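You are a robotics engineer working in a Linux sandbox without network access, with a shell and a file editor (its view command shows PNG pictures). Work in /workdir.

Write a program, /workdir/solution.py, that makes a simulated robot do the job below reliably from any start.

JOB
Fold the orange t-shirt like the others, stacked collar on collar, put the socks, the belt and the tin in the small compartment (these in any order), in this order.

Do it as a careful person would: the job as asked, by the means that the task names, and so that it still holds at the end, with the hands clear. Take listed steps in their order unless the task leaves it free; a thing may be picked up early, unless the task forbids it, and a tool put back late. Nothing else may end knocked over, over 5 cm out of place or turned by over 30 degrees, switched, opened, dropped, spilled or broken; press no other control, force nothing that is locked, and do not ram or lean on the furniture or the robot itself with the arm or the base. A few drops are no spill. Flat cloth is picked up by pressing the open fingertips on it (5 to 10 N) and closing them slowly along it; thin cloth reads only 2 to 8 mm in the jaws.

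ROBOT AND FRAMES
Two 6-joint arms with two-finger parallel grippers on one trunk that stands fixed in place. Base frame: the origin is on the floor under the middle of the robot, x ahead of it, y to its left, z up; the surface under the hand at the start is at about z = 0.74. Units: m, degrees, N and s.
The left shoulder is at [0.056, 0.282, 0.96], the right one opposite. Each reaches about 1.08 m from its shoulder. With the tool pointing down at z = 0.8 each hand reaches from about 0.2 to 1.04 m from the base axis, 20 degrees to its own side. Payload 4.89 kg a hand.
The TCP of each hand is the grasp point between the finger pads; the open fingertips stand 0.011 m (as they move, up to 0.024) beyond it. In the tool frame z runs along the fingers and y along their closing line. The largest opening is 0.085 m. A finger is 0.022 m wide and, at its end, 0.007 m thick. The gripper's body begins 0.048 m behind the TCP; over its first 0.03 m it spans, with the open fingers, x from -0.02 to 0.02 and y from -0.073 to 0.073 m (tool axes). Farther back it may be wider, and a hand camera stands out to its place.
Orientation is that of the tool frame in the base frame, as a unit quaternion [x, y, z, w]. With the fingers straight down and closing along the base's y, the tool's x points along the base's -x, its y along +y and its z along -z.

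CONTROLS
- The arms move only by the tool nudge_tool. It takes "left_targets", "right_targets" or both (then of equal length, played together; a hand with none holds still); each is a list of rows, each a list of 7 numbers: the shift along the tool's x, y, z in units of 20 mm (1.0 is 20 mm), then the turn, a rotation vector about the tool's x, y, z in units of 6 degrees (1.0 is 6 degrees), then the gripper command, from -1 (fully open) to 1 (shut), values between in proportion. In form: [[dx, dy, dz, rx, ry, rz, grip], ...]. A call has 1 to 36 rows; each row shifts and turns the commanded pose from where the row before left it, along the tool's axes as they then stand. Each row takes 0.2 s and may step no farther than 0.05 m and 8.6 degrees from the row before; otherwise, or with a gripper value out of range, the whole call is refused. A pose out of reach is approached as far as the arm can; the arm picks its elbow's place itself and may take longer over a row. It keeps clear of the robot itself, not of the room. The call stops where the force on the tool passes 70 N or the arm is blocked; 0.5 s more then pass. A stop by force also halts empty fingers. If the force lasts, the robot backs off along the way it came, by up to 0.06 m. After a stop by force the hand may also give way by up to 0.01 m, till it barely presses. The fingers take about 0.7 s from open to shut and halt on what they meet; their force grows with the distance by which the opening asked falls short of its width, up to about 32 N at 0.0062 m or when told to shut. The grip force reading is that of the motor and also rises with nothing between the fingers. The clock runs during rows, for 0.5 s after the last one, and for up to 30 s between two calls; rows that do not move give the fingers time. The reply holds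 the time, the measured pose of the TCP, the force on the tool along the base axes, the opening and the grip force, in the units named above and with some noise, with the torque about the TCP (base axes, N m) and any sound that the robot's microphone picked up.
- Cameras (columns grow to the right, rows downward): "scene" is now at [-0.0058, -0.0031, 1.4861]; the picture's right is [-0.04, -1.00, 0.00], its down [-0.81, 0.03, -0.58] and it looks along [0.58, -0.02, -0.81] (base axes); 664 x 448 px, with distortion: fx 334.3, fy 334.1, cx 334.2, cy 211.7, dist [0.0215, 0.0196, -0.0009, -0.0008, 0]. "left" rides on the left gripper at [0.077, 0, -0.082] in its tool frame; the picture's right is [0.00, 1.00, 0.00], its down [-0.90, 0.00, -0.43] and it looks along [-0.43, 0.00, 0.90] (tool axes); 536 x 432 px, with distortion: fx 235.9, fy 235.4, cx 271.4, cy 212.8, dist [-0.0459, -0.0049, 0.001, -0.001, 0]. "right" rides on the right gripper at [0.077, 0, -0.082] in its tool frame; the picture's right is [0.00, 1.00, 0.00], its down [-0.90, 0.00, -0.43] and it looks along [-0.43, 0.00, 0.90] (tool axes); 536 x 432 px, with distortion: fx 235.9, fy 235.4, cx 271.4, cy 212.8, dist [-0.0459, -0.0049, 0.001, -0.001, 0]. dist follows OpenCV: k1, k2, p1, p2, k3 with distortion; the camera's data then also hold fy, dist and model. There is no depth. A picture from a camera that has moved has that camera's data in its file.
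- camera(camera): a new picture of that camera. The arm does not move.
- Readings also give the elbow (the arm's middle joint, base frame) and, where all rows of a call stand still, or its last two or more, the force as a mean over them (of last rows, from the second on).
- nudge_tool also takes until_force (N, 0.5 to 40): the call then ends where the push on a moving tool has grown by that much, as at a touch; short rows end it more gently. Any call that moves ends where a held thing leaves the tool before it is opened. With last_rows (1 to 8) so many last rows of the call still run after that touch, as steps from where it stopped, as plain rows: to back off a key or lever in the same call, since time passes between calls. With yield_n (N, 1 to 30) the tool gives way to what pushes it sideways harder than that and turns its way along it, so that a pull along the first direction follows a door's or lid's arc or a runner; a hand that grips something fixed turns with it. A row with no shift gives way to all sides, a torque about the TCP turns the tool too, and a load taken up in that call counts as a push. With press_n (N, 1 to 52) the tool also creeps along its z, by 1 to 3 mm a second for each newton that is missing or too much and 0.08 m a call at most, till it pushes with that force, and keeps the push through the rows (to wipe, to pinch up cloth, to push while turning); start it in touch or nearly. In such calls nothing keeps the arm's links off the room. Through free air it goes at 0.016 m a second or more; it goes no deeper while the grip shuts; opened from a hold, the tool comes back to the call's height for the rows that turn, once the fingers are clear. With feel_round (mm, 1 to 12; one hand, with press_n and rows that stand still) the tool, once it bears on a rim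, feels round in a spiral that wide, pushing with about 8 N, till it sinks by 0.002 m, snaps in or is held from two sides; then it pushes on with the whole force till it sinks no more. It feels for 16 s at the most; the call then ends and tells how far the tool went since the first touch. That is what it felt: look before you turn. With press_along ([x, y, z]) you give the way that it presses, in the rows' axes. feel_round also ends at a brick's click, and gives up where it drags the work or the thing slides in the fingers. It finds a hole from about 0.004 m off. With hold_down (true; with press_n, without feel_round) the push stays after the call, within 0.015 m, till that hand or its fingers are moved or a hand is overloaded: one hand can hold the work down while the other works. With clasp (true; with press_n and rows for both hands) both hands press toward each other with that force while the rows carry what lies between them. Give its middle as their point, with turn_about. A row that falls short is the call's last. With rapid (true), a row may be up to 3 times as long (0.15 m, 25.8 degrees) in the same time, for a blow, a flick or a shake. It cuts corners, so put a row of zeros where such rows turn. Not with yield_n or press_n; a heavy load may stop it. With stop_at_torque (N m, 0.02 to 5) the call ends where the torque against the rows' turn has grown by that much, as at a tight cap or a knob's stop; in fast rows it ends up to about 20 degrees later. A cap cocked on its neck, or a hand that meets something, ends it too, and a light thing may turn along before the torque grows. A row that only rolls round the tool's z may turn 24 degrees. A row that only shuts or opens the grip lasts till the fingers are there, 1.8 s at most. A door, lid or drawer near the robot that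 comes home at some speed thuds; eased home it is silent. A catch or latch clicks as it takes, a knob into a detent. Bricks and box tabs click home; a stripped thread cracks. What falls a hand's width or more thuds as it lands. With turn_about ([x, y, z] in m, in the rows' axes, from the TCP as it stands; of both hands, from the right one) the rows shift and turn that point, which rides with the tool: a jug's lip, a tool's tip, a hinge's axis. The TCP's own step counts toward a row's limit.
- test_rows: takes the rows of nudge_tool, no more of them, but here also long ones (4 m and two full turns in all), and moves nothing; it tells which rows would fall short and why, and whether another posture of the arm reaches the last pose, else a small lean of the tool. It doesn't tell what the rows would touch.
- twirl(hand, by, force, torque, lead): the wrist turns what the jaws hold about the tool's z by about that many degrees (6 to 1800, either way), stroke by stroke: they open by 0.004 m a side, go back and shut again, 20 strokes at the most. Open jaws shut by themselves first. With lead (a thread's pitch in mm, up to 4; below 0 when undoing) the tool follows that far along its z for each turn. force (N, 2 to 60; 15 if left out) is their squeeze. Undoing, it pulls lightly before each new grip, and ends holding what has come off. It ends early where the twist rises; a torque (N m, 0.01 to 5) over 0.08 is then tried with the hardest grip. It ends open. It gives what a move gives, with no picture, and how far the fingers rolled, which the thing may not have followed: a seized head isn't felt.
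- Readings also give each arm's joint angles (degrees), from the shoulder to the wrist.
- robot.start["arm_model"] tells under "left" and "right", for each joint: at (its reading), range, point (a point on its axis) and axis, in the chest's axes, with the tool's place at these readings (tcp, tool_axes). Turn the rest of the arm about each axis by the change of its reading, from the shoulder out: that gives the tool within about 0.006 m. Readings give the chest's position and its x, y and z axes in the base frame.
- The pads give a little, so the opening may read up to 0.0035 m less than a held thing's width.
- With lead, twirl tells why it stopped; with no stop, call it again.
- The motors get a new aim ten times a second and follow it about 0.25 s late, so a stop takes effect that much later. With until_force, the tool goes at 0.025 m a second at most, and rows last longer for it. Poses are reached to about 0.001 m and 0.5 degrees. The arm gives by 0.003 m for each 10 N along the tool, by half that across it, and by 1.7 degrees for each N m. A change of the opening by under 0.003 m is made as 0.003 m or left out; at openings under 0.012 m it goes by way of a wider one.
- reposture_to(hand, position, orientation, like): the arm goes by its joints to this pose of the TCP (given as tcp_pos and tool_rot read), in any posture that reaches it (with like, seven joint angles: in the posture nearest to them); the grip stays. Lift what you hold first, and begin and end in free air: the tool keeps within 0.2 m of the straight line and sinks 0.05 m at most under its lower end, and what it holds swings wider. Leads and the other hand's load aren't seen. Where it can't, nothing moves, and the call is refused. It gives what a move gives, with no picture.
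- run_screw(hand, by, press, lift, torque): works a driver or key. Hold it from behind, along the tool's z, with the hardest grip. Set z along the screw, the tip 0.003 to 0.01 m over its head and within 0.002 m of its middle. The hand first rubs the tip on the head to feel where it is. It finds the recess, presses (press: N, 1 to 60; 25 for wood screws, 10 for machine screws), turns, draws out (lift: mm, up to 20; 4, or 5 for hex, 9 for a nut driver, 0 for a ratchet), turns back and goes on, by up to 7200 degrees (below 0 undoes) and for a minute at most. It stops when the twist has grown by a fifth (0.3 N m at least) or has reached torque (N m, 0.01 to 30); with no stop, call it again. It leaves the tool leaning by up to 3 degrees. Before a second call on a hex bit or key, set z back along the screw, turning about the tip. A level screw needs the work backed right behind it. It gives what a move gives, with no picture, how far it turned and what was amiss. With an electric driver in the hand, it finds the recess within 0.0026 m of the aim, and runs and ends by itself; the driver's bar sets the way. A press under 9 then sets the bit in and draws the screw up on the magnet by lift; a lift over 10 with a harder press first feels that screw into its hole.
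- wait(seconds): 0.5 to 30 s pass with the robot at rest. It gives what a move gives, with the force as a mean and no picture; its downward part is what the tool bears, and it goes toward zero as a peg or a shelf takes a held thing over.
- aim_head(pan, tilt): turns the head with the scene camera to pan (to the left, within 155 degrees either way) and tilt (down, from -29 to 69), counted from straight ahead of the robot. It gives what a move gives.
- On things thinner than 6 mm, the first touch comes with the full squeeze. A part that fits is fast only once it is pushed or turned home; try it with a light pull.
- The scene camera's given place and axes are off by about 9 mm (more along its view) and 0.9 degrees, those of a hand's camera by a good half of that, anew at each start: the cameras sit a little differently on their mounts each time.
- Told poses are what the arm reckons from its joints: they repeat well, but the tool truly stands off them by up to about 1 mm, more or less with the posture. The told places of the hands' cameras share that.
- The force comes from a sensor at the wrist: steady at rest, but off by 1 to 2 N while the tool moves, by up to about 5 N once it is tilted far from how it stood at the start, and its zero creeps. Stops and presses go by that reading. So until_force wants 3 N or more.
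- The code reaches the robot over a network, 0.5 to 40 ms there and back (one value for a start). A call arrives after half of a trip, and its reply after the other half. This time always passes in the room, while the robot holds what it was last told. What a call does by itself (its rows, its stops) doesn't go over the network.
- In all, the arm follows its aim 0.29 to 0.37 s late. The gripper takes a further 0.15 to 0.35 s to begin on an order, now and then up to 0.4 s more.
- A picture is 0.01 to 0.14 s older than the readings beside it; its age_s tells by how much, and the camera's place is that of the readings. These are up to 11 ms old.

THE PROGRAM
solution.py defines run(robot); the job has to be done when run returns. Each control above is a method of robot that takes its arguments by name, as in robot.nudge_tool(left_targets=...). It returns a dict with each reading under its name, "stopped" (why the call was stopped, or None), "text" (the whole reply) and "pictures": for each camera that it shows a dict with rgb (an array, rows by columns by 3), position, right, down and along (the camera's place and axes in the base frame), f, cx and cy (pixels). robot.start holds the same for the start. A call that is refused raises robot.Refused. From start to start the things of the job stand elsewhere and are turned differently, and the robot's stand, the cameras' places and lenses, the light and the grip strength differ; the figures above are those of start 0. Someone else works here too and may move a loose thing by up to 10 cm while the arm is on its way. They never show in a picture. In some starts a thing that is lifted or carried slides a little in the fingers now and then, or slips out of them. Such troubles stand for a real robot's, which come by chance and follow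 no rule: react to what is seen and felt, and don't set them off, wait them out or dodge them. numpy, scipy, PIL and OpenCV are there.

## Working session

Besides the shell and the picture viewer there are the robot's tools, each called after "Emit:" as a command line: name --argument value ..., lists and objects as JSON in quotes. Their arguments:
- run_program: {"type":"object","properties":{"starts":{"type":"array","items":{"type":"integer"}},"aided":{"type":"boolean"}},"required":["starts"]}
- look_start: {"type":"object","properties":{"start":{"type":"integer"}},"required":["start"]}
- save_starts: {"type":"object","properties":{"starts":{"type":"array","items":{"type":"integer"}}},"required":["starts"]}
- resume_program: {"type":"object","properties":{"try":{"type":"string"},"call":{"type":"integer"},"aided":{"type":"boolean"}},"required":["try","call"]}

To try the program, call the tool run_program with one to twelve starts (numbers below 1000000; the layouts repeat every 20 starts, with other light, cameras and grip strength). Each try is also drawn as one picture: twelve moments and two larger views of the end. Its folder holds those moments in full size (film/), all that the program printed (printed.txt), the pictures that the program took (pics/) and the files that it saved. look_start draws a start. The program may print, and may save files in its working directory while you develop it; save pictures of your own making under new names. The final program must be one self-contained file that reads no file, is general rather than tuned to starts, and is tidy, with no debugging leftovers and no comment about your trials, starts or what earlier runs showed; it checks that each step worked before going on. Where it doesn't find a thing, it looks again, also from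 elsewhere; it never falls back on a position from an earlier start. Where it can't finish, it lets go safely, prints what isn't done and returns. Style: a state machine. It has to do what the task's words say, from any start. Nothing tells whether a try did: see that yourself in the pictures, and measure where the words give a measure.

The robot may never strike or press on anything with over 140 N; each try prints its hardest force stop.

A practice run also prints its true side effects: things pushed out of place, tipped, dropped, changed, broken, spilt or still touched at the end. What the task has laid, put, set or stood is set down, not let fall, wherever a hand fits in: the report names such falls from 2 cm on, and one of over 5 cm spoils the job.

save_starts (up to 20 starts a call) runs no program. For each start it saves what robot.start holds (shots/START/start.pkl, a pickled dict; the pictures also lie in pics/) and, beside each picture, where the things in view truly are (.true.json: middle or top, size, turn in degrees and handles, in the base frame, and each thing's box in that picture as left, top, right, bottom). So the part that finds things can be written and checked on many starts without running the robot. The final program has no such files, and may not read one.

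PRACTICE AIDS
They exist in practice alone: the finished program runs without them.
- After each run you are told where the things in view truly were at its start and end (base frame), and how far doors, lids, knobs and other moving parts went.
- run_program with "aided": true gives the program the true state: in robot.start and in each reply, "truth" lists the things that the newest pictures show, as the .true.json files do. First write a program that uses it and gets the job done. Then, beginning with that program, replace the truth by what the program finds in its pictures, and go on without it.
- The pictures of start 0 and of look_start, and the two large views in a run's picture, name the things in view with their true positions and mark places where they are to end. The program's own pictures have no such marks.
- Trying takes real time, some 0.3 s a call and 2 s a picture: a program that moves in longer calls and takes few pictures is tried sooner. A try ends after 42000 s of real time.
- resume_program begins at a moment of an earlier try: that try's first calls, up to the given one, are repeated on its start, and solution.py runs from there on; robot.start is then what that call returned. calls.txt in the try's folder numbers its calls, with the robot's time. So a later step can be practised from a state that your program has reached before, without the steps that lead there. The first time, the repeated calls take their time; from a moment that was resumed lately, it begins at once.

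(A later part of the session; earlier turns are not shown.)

View /tmp/a.png

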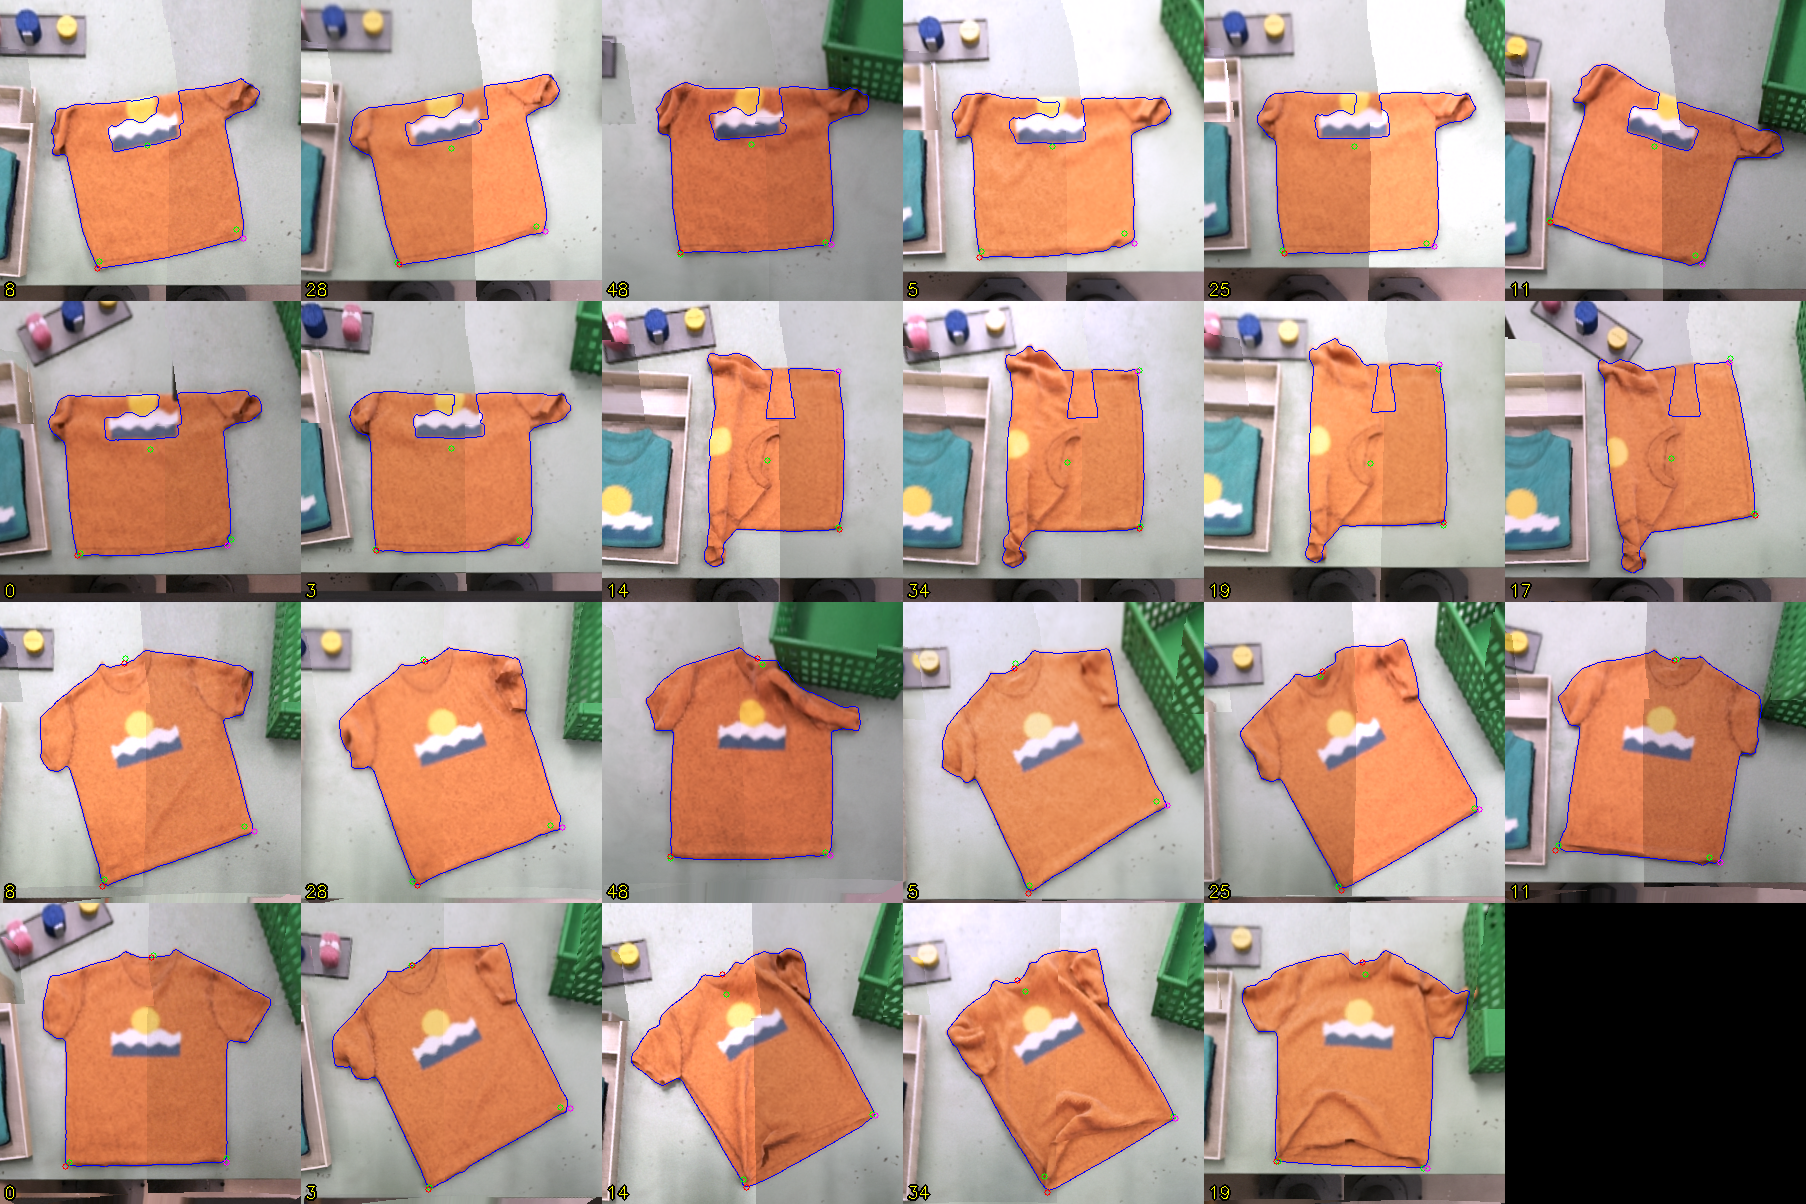

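```bash
cd /workdir/dev; ls -la; cat mk.sh; cat arm.py
```

```text
total 156
drwxr-xr-x 2 agent agent  4096 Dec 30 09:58 .
drwxr-xr-x 8 agent agent  4096 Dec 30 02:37 ..
-rw-r--r-- 1 agent agent  6502 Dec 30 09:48 arm.py
-rw-r--r-- 1 agent agent  5090 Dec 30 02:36 base.py
-rw-r--r-- 1 agent agent  3139 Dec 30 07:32 bot2.py
-rw-r--r-- 1 agent agent  5973 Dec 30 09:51 cloth.py
-rw-r--r-- 1 agent agent  2247 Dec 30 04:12 common.py
-rw-r--r-- 1 agent agent   829 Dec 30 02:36 e1.py
-rw-r--r-- 1 agent agent  1661 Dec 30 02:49 e2.py
-rw-r--r-- 1 agent agent  1145 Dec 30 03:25 e3.py
-rw-r--r-- 1 agent agent  7483 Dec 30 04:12 e4.py
-rw-r--r-- 1 agent agent  9401 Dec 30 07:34 e5.py
-rw-r--r-- 1 agent agent   808 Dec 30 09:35 e6.py
-rw-r--r-- 1 agent agent  8902 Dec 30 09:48 eye.py
-rw-r--r-- 1 agent agent  1879 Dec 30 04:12 fake.py
-rw-r--r-- 1 agent agent  2226 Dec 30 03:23 lay.py
-rw-r--r-- 1 agent agent  1289 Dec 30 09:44 lib.py
-rwxr-xr-x 1 agent agent    98 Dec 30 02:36 mk.sh
-rw-r--r-- 1 agent agent  1621 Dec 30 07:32 room.py
-rw-r--r-- 1 agent agent   489 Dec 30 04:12 t4.py
-rw-r--r-- 1 agent agent  1286 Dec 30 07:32 t5.py
-rw-r--r-- 1 agent agent  1475 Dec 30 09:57 t6.py
-rw-r--r-- 1 agent agent  1291 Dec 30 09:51 t7.py
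-rw-r--r-- 1 agent agent  2069 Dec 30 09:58 t8.py
-rw-r--r-- 1 agent agent 10402 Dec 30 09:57 things.py
-rw-r--r-- 1 agent agent  1565 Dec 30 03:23 util.py
-rw-r--r-- 1 agent agent   735 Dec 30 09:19 v1.py
-rw-r--r-- 1 agent agent   472 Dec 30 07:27 v2.py
#!/bin/bash
cat "$@" > /workdir/solution.py && python3 -m py_compile /workdir/solution.py && date
import time

import cv2
import numpy as np
from scipy import ndimage
from scipy.optimize import least_squares
from scipy.spatial.transform import Rotation

HANDS = ("left", "right")
SIDE = {"left": 1.0, "right": -1.0}
UP = np.array([0.0, 0.0, 1.0])
TABLE = 0.74
TIP = 0.0235            # fingertips beyond the TCP, nearly shut
FULL = 0.085            # largest opening
HAND_BALLS = 10         # how many of an arm's spheres, the last ones, cover its hand


# ---------------------------------------------------------------- geometry

def unit(deg):
    return np.array([np.cos(np.radians(deg)), np.sin(np.radians(deg))])


def heading(v):
    return float(np.degrees(np.arctan2(v[1], v[0])))


def nearest(angle, to, period=360.0):
    return (angle - to + period / 2) % period - period / 2 + to


def turned(deg):
    """Columns: the heading and its left normal."""
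    return np.array([unit(deg), unit(deg + 90)]).T


def norm(v):
    return np.linalg.norm(v, axis=-1)


def pose(xy, z, yaw, lean=(0.0, 0.0), gap=0.0):
    """A hand's pose: fingertip place, yaw, lean (degrees, the way the fingers point), opening.

    At yaw 0 the jaws close along y and the camera is on the robot's side."""
    return np.array([xy[0], xy[1], z, yaw, lean[0], lean[1], gap], float)


def frames(poses):
    """TCP places and tool axes of an array of poses."""
    q = np.atleast_2d(poses)
    lean = Rotation.from_rotvec(np.c_[q[:, 5], -q[:, 4], np.zeros(len(q))], degrees=True)
    axes = (lean * Rotation.from_rotvec(q[:, 3:4] * UP, degrees=True)).as_matrix() * [-1.0, 1.0, -1.0]
    return q[:, :3] - TIP * axes[:, :, 2], axes


class Arm:
    """Closed-form model of one arm, elbow up."""
    UPPER, FORE, OFFSET, WRIST, TOOL = 0.425, 0.392, 0.134, 0.1, 0.242

    def __init__(self, hand):
        self.side = SIDE[hand]
        self.base = np.array([0.06, 0.42 * self.side, 0.96])

    def chain(self, poses):
        tcp, axes = frames(poses)
        centre = tcp - self.TOOL * axes[:, :, 2]
        out = centre - self.base
        radius = np.maximum(norm(out[:, :2]), self.OFFSET + 1e-3)
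        bearing = np.arctan2(out[:, 1], out[:, 0]) + self.side * np.arcsin(self.OFFSET / radius)
        ahead = np.c_[np.cos(bearing), np.sin(bearing), np.zeros(len(tcp))]
        across = np.cross(UP, ahead)
        link = np.cross(axes[:, :, 2], across)
        link /= np.maximum(norm(link), 1e-6)[:, None]
        wrist = centre - self.WRIST * link
        far, high = ((wrist - self.base) * ahead).sum(1), wrist[:, 2] - self.base[2]
        span = np.hypot(far, high)
        bend = np.arccos(np.clip((span ** 2 + self.UPPER ** 2 - self.FORE ** 2) / (2 * span * self.UPPER), -1, 1))
        rise = np.arctan2(high, far) + bend
        elbow = self.base + self.UPPER * (np.cos(rise)[:, None] * ahead + np.sin(rise)[:, None] * UP)
        return dict(tcp=tcp, axes=axes, centre=centre, wrist=wrist, elbow=elbow, span=span, far=far,
                    inward=-self.side * across, bearing=np.degrees(bearing))

    def slack(self, poses):
        """How far (m) each pose lies inside the arm's reach, folded or stretched."""
        c = self.chain(poses)
        roll = np.abs(np.atleast_2d(poses)[:, 3] - c["bearing"])
        return np.minimum.reduce([0.805 - c["span"], c["span"] - 0.175, c["far"] - 0.03, (168 - roll) / 300])

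    def balls(self, poses):
        """Spheres that cover the arm and the hand: centres (poses, spheres, 3) and radii."""
        c = self.chain(poses)
        outer = c["wrist"] - 0.127 * c["inward"]
        upper = 0.138 * c["inward"]
        links = [(self.base + upper, c["elbow"] + upper, 0.06, 6), (c["elbow"], outer, 0.05, 8),
                 (outer, c["wrist"] + 0.02 * c["inward"], 0.052, 3), (c["wrist"], c["centre"], 0.05, 3)]
        points = [a + (b - a) * t for a, b, _, n in links for t in np.linspace(0, 1, n)]
        radii = [r for _, _, r, n in links for _ in range(n)]
        wide = 0.03 + 0.22 * np.atleast_2d(poses)[:, 6]
        for x, y, z, r in ((0, 0, -0.26, 0.048), (0, 0, -0.2, 0.045), (0, 0, -0.15, 0.043), (0, 0, -0.1, 0.042),
                           (0, 1, -0.06, 0.028), (0, -1, -0.06, 0.028), (0, 0.6, 0, 0.016), (0, -0.6, 0, 0.016),
                           (0.085, 0, -0.092, 0.028), (-0.043, 0, -0.12, 0.022)):
            ax = c["axes"]
            points.append(c["tcp"] + x * ax[:, :, 0] + (y * wide)[:, None] * ax[:, :, 1] + z * ax[:, :, 2])
            radii.append(r)
        return np.stack(points, 1), np.array(radii)

    def unwound(self, q):
        """The same pose with its yaw inside the wrist's range."""
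        q = np.array(q, float)
        q[3] = nearest(q[3], self.chain(q)["bearing"][0])
        return q

    def leaning(self, q, axis=None, want=0.008):
        """The pose, leant as little as brings it within reach (only along axis, if given)."""
        if self.slack(q)[0] >= want:
            return q
        ways = [axis, -axis] if axis is not None else [unit(a) for a in range(0, 360, 15)]
        tries = np.array([q + pose((0, 0), 0, 0, w * a) for a in range(3, 58, 3) for w in ways])
        tries = tries[norm(tries[:, 4:6]) <= 62]
        slack = self.slack(tries)
        return tries[np.argmax(slack >= want) if slack.max() >= want else np.argmax(slack)]


ARMS = {hand: Arm(hand) for hand in HANDS}


def clearance(left, right):
    """Gap (m) between the two arms for each pair of poses."""
    (a, ra), (b, rb) = ARMS["left"].balls(left), ARMS["right"].balls(right)
    return (norm(a[:, :, None] - b[:, None]) - ra[:, None] - rb).min((1, 2))


def stepped(ways, step=0.045, turn=7.5):
    """Cuts waypoint lists (one for each hand, starting at its pose) into rows of equal count."""
    ways = {h: np.array(w, float) for h, w in ways.items()}
    rows = {h: [] for h in ways}
    for k in range(1, len(next(iter(ways.values())))):
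        count = 1
        for w in ways.values():
            d = w[k] - w[k - 1]
            spin = np.hypot(d[3], norm(d[4:6])) + 0.3 * min(abs(d[3]), norm(d[4:6]))
            count = max(count, int(np.ceil(norm(d[:3]) / step - 1e-6)), int(np.ceil(spin / turn - 1e-6)))
        for h, w in ways.items():
            rows[h] += list(np.linspace(w[k - 1], w[k], count + 1)[1:])
    return {h: np.array(r) for h, r in rows.items()}


def margin(rows):
    """Least room (m) to the limits of reach and between the arms, over rows for both hands."""
    return min(min(ARMS[h].slack(rows[h]).min() for h in HANDS) + 0.01, clearance(rows["left"], rows["right"]).min())
```

```bash
cd /workdir/dev; cat eye.py things.py
```

```text
# ---------------------------------------------------------------- cameras

class Grid:
    """A level raster in the base frame: rows run along the heading, columns to its left."""

    def __init__(self, centre, reach, cell, yaw=0.0):
        self.cell, self.axes, self.centre = cell, turned(yaw), np.array(centre[:2], float)
        self.middle = np.round(np.array(reach) / cell)
        self.u, self.v = (np.arange(-m, m + 1) * cell for m in self.middle)
        self.xy = self.centre + np.stack(np.meshgrid(self.u, self.v, indexing="ij"), -1) @ self.axes.T
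        self.shape = self.xy.shape[:2]

    def world(self, cells):
        return self.centre + (np.asarray(cells) - self.middle) * self.cell @ self.axes.T

    def cells(self, xy):
        return (np.asarray(xy) - self.centre) @ self.axes / self.cell + self.middle

    def read(self, image, xy):
        return ndimage.map_coordinates(image, np.moveaxis(self.cells(xy), -1, 0), order=1, mode="nearest")


class Camera:
    """What is learnt about a hand's camera: how it sits on its mount, and how it renders the table."""

    def __init__(self):
        self.mount = np.zeros(6)
        self.white = np.ones(3)


class View:
    """A picture of a hand's camera, taken with the fingers open."""
    FINGERS = np.array([(0, 298), (88, 288), (158, 236), (209, 236), (207, 300), (197, 346), (345, 346),
                        (333, 300), (331, 236), (384, 236), (452, 288), (536, 298), (536, 432), (0, 432)])

    def __init__(self, picture, camera):
        self.camera = camera
        self.rgb = np.asarray(picture["rgb"], np.float32)
        self.told = np.array(picture["position"]), np.array([picture[k] for k in ("right", "down", "along")])
        self.lens = np.array([[picture["f"], 0, picture["cx"]], [0, picture.get("fy", picture["f"]), picture["cy"]],
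                              [0, 0, 1.0]])
        self.dist = np.array(picture.get("dist", np.zeros(5)), float)
        self.open = np.ones(self.rgb.shape[:2], np.uint8)
        cv2.fillPoly(self.open, [self.FINGERS], 0)

    def placed(self):
        place, axes = self.told
        mount = self.camera.mount
        return place + mount[:3] @ axes, Rotation.from_rotvec(mount[3:]).as_matrix() @ axes

    def pixels(self, xy, z):
        place, axes = self.placed()
        c = (xy - place[:2]) @ axes[:, :2].T + (z - place[2]) * axes[:, 2]
        depth = np.maximum(c[..., 2], 1e-3)
        x, y = c[..., 0] / depth, c[..., 1] / depth
        r2 = np.minimum(x * x + y * y, 3.0)
        k1, k2, p1, p2, k3 = self.dist
        gain = 1 + r2 * (k1 + r2 * (k2 + r2 * k3))
        bent = np.stack([x * gain + 2 * p1 * x * y + p2 * (r2 + 2 * x * x),
                         y * gain + p1 * (r2 + 2 * y * y) + 2 * p2 * x * y], -1)
        bent[r2 >= 3.0] = -9.0
        return (bent * self.lens.diagonal()[:2] + self.lens[:2, 2]).astype(np.float32)

    def rays(self, pixels):
        flat = cv2.undistortPoints(np.asarray(pixels, float).reshape(-1, 1, 2), self.lens, self.dist)[:, 0]
        return np.c_[flat, np.ones(len(flat))]

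    def meet(self, rays, z):
        place, axes = self.placed()
        ways = rays @ axes
        return place[:2] + ways[:, :2] * (z - place[2]) / ways[:, 2:]

    def plan(self, grid, z):
        """The picture laid on a level grid, balanced so that the table is grey, and where it is valid."""
        uv = self.pixels(grid.xy, z)
        image = cv2.remap(self.rgb, uv[..., 0], uv[..., 1], cv2.INTER_LINEAR, borderMode=cv2.BORDER_REPLICATE)
        valid = cv2.remap(self.open, uv[..., 0], uv[..., 1], cv2.INTER_NEAREST) > 0
        return image / self.camera.white.astype(np.float32), valid

    def slant(self, xy, z=TABLE):
        place = self.placed()[0]
        return norm(xy - place[:2]) / (place[2] - z)


def tint(image, blur=0.0):
    """Red and blue against green, as logarithms: both are 0 on the table."""
    if blur:
        image = cv2.GaussianBlur(image, (0, 0), blur)
    logs = np.log(image + 6.0)
    return logs[..., 0] - logs[..., 1], logs[..., 2] - logs[..., 1]


def disc(radius):
    return cv2.getStructuringElement(cv2.MORPH_ELLIPSE, (2 * radius + 1,) * 2)


def opened(mask, radius):
    return cv2.morphologyEx(mask.astype(np.uint8), cv2.MORPH_OPEN, disc(radius)) > 0


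def closed(mask, radius):
    return cv2.morphologyEx(mask.astype(np.uint8), cv2.MORPH_CLOSE, disc(radius)) > 0


def grown(mask, radius):
    return cv2.dilate(mask.astype(np.uint8), disc(radius)) > 0


def largest(mask):
    labels, count = ndimage.label(mask)
    return labels == 1 + np.argmax(np.bincount(labels.ravel())[1:]) if count else mask


def outline(grid, mask):
    """The border of a mask's largest patch, anticlockwise in the base frame."""
    rings = cv2.findContours(mask.astype(np.uint8), cv2.RETR_EXTERNAL, cv2.CHAIN_APPROX_NONE)[0]
    ring = grid.world(max(rings, key=cv2.contourArea)[:, 0, ::-1])
    return ring if cv2.contourArea(np.float32(ring), True) > 0 else ring[::-1]


def is_table(image, blur=1.2):
    red, blue = tint(image, blur)
    return (np.abs(red) < 0.05) & (np.abs(blue) < 0.075) & (image[..., 1] > 40)


def is_orange(image):
    red, blue = tint(image)
    return (red > 0.28) & (blue < -0.1) & (red - blue > 0.55) & (image[..., 0] > 45)


def balance(views):
    """Takes the commonest pale colour in front of the robot as the table's, for each camera."""
    grid = Grid((0.62, 0.05), (0.27, 0.45), 0.005)
    for camera in {v.camera for v in views}:
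        camera.white = np.ones(3)
        plans = [v.plan(grid, TABLE) for v in views if v.camera is camera]
        seen = np.concatenate([cv2.blur(im, (3, 3))[valid] for im, valid in plans])
        seen = seen[(seen[:, 1] > 70) & (seen.max(1) < 250)]
        tints = np.log(seen[:, [0, 2]] + 1) - np.log(seen[:, 1:2] + 1)
        counts, *edges = np.histogram2d(*tints.T, bins=60, range=[(-0.45, 0.45)] * 2)
        peak = np.unravel_index(np.argmax(ndimage.gaussian_filter(counts, 1.2)), counts.shape)
        close = norm(tints - [e[k] + 0.0075 for e, k in zip(edges, peak)]) < 0.04
        red, blue = np.exp(np.median(tints[close], 0))
        camera.white = np.array([red, 1.0, blue])


def table_matches(views, search):
    """Pairs of rays to the same marks on the table, from two views each."""
    grid, half = Grid((0.62, 0.08), (0.42, 0.66), 0.002), 11
    plans = []
    for view in views:
        image, valid = view.plan(grid, TABLE)
        grey = np.log(image.sum(-1) + 20)
        bare = closed(is_table(image), 3) & valid & (view.slant(grid.xy) < 1.25)
        plans.append((cv2.GaussianBlur(grey, (0, 0), 0.9) - cv2.GaussianBlur(grey, (0, 0), 3.0),
                      ndimage.minimum_filter(bare, 2 * half + 9, mode="constant")))
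    found = []
    for i, (first, room) in enumerate(plans):
        for j in range(i + 1, len(plans)):
            second = np.pad(plans[j][0], search)
            marks = cv2.goodFeaturesToTrack(first, 40, 0.02, 14, mask=np.uint8(room & plans[j][1]), blockSize=7)
            pairs = []
            for c, r in [] if marks is None else np.int32(marks[:, 0]):
                fit = cv2.matchTemplate(second[r - half:r + half + 1 + 2 * search, c - half:c + half + 1 + 2 * search],
                                        first[r - half:r + half + 1, c - half:c + half + 1], cv2.TM_CCOEFF_NORMED)
                a, b = np.unravel_index(np.argmax(fit), fit.shape)
                if fit[a, b] > 0.6 and 0 < min(a, b) and max(a, b) < 2 * search:
                    fine = [(p[2] - p[0]) / (2 * (2 * p[1] - p[0] - p[2]) + 1e-9)
                            for p in (fit[a - 1:a + 2, b], fit[a, b - 1:b + 2])]
                    pairs.append([(r, c), (r + a - search + fine[0], c + b - search + fine[1])])
            if pairs:
                spots = grid.world(np.array(pairs))
                found.append([(v, v.rays(v.pixels(spots[:, k], TABLE))) for k, v in enumerate((views[i], views[j]))])
    return found


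def calibrate(views):
    """Fits the cameras' mounts so that the marks on the table coincide in all views. Returns the misfit (m)."""
    cameras = list({v.camera: None for v in views})
    spread = np.tile([0.004, 0.004, 0.007, 0.007, 0.007, 0.007], len(cameras))

    def misfit(mounts, matches):
        for camera, mount in zip(cameras, (mounts * spread).reshape(-1, 6)):
            camera.mount = mount
        gaps = [(a.meet(p, TABLE) - b.meet(q, TABLE)).ravel() / 0.001 for (a, p), (b, q) in matches]
        return np.concatenate(gaps + [0.7 * mounts])

    mounts, left = np.zeros(len(spread)), np.inf
    for search, loss in ((12, "soft_l1"), (4, "cauchy")):
        matches = table_matches(views, search)
        if sum(len(m[0][1]) for m in matches) < 20:
            break
        mounts = least_squares(misfit, mounts, loss=loss, args=(matches,), max_nfev=25).x
        left = 0.001 * np.median(np.abs(misfit(mounts, matches)))
    return left


# ---------------------------------------------------------------- the table and what stands on it

def mosaic(views, grid, z):
    """Each cell as the view most nearly above it shows it, and where any view does."""
    plans = [v.plan(grid, z) for v in views]
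    slants = np.array([np.where(valid, v.slant(grid.xy, z), np.inf) for v, (_, valid) in zip(views, plans)])
    image = np.take_along_axis(np.array([im for im, _ in plans]), slants.argmin(0)[None, ..., None], 0)[0]
    return image, np.isfinite(slants.min(0))


def level_of(views, grid, region, levels):
    """The height at which the views agree best on a region."""
    def agreement(z):
        marks = []
        for view in views:
            image, valid = view.plan(grid, z)
            logs = np.log(image + 10)
            marks.append((cv2.GaussianBlur(logs, (0, 0), 1.0) - cv2.GaussianBlur(logs, (0, 0), 3.0), valid & region))
        pairs = [(a[p & q].ravel(), b[p & q].ravel()) for i, (a, p) in enumerate(marks) for b, q in marks[:i]]
        return sum(a @ b for a, b in pairs) / (sum(np.sqrt((a @ a) * (b @ b)) for a, b in pairs) + 1e-9)
    return float(levels[np.argmax(ndimage.gaussian_filter1d([agreement(z) for z in levels], 1.0, mode="nearest"))])


def crossing(places, values, level):
    """Where values first fall through a level, or None."""
    k = np.flatnonzero((values[:-1] >= level) & (values[1:] < level))
    return np.interp(level, values[[k[0] + 1, k[0]]], places[[k[0] + 1, k[0]]]) if len(k) else None


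def is_yellow(image):
    red, blue = tint(image, 0.7)
    return (blue < -0.16) & (red > -0.08) & (red < -0.62 * blue) & (image[..., 0] > 70)


def is_pink(image):
    red, blue = tint(image, 0.7)
    return (red > 0.24) & (blue > 0.12) & (image[..., 0] > 50)


def is_blue(image):
    red, blue = tint(image, 0.7)
    return (blue > 0.36) & (red < 0.05) & (image[..., 2] > 35)


def is_teal(image):
    red, blue = tint(image, 0.7)
    return (red < -0.26) & (blue > -0.15) & (blue < 0.32) & (image[..., 1] > 35)


class Pile:
    """The top shirt of the pile: centre, heading of its collar, length, width and height."""

    def __init__(self, views, centre):
        grid = Grid(centre, (0.17, 0.17), 0.002)
        self.top = level_of(views, grid, norm(grid.xy - centre) < 0.085, TABLE + np.arange(0.01, 0.1, 0.002))
        image, _ = mosaic([min(views, key=lambda v: v.slant(centre) + 9 * (1 - v.plan(grid, self.top)[1].mean()))],
                          grid, self.top)
        cloth = largest(opened(is_teal(image), 1))
        hull = cv2.convexHull(np.float32(grid.xy[cloth]))[:, 0]
        inside = cv2.fillPoly(np.zeros(grid.shape, np.uint8), [np.int32(grid.cells(hull)[:, ::-1])], 1) > 0
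        sun = grid.xy[largest(is_yellow(image) & inside)].mean(0)
        yaw = nearest(cv2.minAreaRect(hull)[2], heading(grid.xy[inside].mean(0) - sun), 90)
        u, v = ((grid.xy[inside] - centre) @ turned(yaw)).T
        bands = [np.abs(u - u.mean() - k) < 0.004 for k in np.linspace(-0.07, 0.07, 15)]
        slope, middle = np.polyfit([u[b].mean() for b in bands], [v[b].mean() for b in bands], 1)
        along = (u.min() + u.max()) / 2
        self.centre = centre + turned(yaw) @ [along, middle + slope * along]
        self.yaw = nearest(yaw + np.degrees(np.arctan(slope)), 0)
        self.length, self.width = np.ptp(u) + grid.cell, np.ptp(v - slope * u) + grid.cell

    @staticmethod
    def find(views):
        """Roughly where the pile is, or None."""
        grid = Grid((0.62, 0.05), (0.45, 0.75), 0.005)
        image, seen = mosaic(views, grid, TABLE + 0.04)
        cloth = ndimage.binary_fill_holes(closed(largest(opened(is_teal(image) & seen, 2)), 8))
        return grid.xy[cloth].mean(0) if 0.02 < cloth.sum() * grid.cell ** 2 < 0.08 else None


class Box:
    """The box round the pile: the middle of its far rim, its heading, its size and its small compartment's depth."""

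    def __init__(self, views, pile):
        grid = Grid(pile.centre + unit(pile.yaw) * (pile.length / 2 + 0.05), (0.065, 0.14), 0.002, pile.yaw)
        self.rim = level_of(views, grid, np.ones(grid.shape, bool), TABLE + np.arange(0.016, 0.08, 0.002))
        self.far, self.yaw = grid.centre + unit(pile.yaw) * 0.05, pile.yaw
        self.fit(views, np.arange(pile.width + 0.02, pile.width + 0.1, 0.001), np.arange(0.055, 0.11, 0.001), 0.03)
        self.length = (self.far - pile.centre) @ unit(self.yaw) + pile.length / 2 + 0.025

    def track(self, views):
        """Finds the box again near where it was."""
        self.fit(views, np.array([self.width]), np.array([self.depth]), 0.03)

    def fit(self, views, widths, depths, shift):
        """The rims are thin bright lines that all views show in the same place."""
        grid = Grid(self.far - unit(self.yaw) * 0.05, (0.11, 0.19), 0.0015, self.yaw)
        lines, count = np.zeros(grid.shape), np.zeros(grid.shape)
        for view in views:
            image, valid = view.plan(grid, self.rim)
            grey = np.log(image[..., 0] + 20)
            lines += valid * np.clip(cv2.GaussianBlur(grey, (0, 0), 1.0) - cv2.GaussianBlur(grey, (0, 0), 3.0), -0.1, 0.1)
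            count += valid
        lines /= np.maximum(count, 1)
        moves, fits = np.arange(-shift, shift, 0.001)[:, None], []
        for yaw in self.yaw + np.arange(-7, 7.1, 0.5):
            axes = turned(yaw)

            def bright(u, v):
                return grid.read(lines, self.far + np.stack(np.broadcast_arrays(u, v), -1) @ axes.T)

            us, vs = np.arange(-0.15, 0.05, 0.001), np.arange(-0.18, 0.18, 0.001)
            along = bright(us[:, None], np.linspace(-0.09, 0.09, 30)).mean(1)
            across = bright(np.linspace(-0.11, -0.01, 20), vs[:, None]).mean(1)
            ends = np.interp(moves, us, along) + np.interp(moves - depths, us, along)
            sides = np.interp(moves + widths / 2, vs, across) + np.interp(moves - widths / 2, vs, across)
            (u, deep), (v, wide) = (np.unravel_index(np.argmax(x), x.shape) for x in (ends, sides))
            far = self.far + axes @ [moves[u, 0], moves[v, 0]]
            fits.append((ends.max() + sides.max(), far, yaw, widths[wide], depths[deep]))
        self.contrast, self.far, self.yaw, self.width, self.depth = max(fits, key=lambda f: f[0])

    def local(self, xy):
        return (xy - self.far) @ turned(self.yaw)

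    def covers(self, xy, extra=0.0):
        u, v = np.moveaxis(self.local(xy), -1, 0)
        return (u < extra) & (u > -self.length - extra) & (np.abs(v) < self.width / 2 + extra)

    def slot(self, across):
        """A place on the middle line of the small compartment."""
        return self.far + turned(self.yaw) @ [-self.depth / 2, across]

    def holds(self, xy):
        u, v = self.local(xy)
        return -self.depth < u < 0 and abs(v) < self.width / 2


class Room:
    """The table's free surface and the heights of the things on it."""
    LEVELS = np.array([0.0, 0.035, 0.07, 0.1])

    def __init__(self, views):
        self.grid = grid = Grid((0.62, 0.08), (0.55, 0.85), 0.005)
        self.empty = []
        for level in self.LEVELS:
            plans = [v.plan(grid, TABLE + level) for v in views]
            self.empty.append(np.any([is_table(im, 0.6) & valid for im, valid in plans], 0))
        bare = largest(opened(closed(self.empty[0], 1), 3))
        corners = cv2.boxPoints(cv2.minAreaRect(np.float32(np.argwhere(bare)[:, ::-1])))
        self.table = cv2.fillPoly(np.zeros(grid.shape, np.uint8), [np.int32(np.round(corners))], 1) > 0
        self.things = np.zeros(grid.shape, bool)
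        self.edge = self.distance(~self.table)

    def distance(self, mask):
        """Signed distance (m) from a mask."""
        if not mask.any():
            return np.ones(mask.shape)
        return (ndimage.distance_transform_edt(~mask) - ndimage.distance_transform_edt(mask)) * self.grid.cell

    def furnish(self, shirt, box):
        grid = self.grid
        boxed = box.covers(grid.xy, 0.003)
        rest = (self.edge > 0.02) & ~closed(self.empty[0], 1) & ~box.covers(grid.xy, 0.012)
        rest = opened(rest & ~grown(shirt.covers(grid.xy), 5), 3)
        self.things = rest | boxed
        solid = [grown(rest, 3) & ~closed(empty, 1) for empty in self.empty[1:]]
        layers = [self.things, opened(solid[0], 2) | boxed] + [opened(s, 4) for s in solid[1:]]
        self.gaps = [self.distance(layer) for layer in layers]

    def room_for_cloth(self, xy):
        """Least distance of points (last but one axis) from the things and from the table's edge."""
        cells = np.clip(np.int32(self.grid.cells(xy) + 0.5), 0, np.array(self.grid.shape) - 1)
        return np.minimum(self.gaps[0], self.edge + 0.005)[cells[..., 0], cells[..., 1]].min(-1)

    def room_for_hand(self, hand, poses):
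        """Least distance of a hand from the things, over its poses."""
        centres, radii = ARMS[hand].balls(poses)
        centres, radii = centres[:, -HAND_BALLS:], radii[-HAND_BALLS:]
        return min((np.hypot(np.maximum(self.grid.read(gap, centres[..., :2]), 0),
                             np.maximum(centres[..., 2] - TABLE - level - 0.008, 0)) - radii).min()
                   for gap, level in zip(self.gaps, self.LEVELS))


ITEMS = {"socks": is_pink, "belt": is_blue, "tin": is_yellow}


class Item:
    """A small thing as seen from above: centre, the heading of its length, length and width."""
    HEIGHT = 0.02

    def __init__(self, points):
        hull = cv2.convexHull(np.float32(points))[:, 0]
        self.yaw = heading(np.linalg.eigh(np.cov(points.T))[1][:, 1])
        local = hull @ turned(self.yaw)
        self.centre = turned(self.yaw) @ (local.min(0) + local.max(0)) / 2
        self.length, self.width = np.ptp(local, axis=0)

    @staticmethod
    def find(name, views, grid, allowed):
        """The thing of that name within the allowed cells of a grid, or None."""
        image, seen = mosaic(views, grid, TABLE + Item.HEIGHT)
        mask = ITEMS[name](image) & seen & allowed
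        labels, count = ndimage.label(closed(opened(mask, 1), round(0.008 / grid.cell)))
        patches = sorted((grid.xy[labels == k] for k in range(1, count + 1)), key=len, reverse=True)
        for points in patches:
            if len(points) * grid.cell ** 2 > 0.0004:
                item = Item(points)
                if item.length < 0.1:
                    return item
        return None
```

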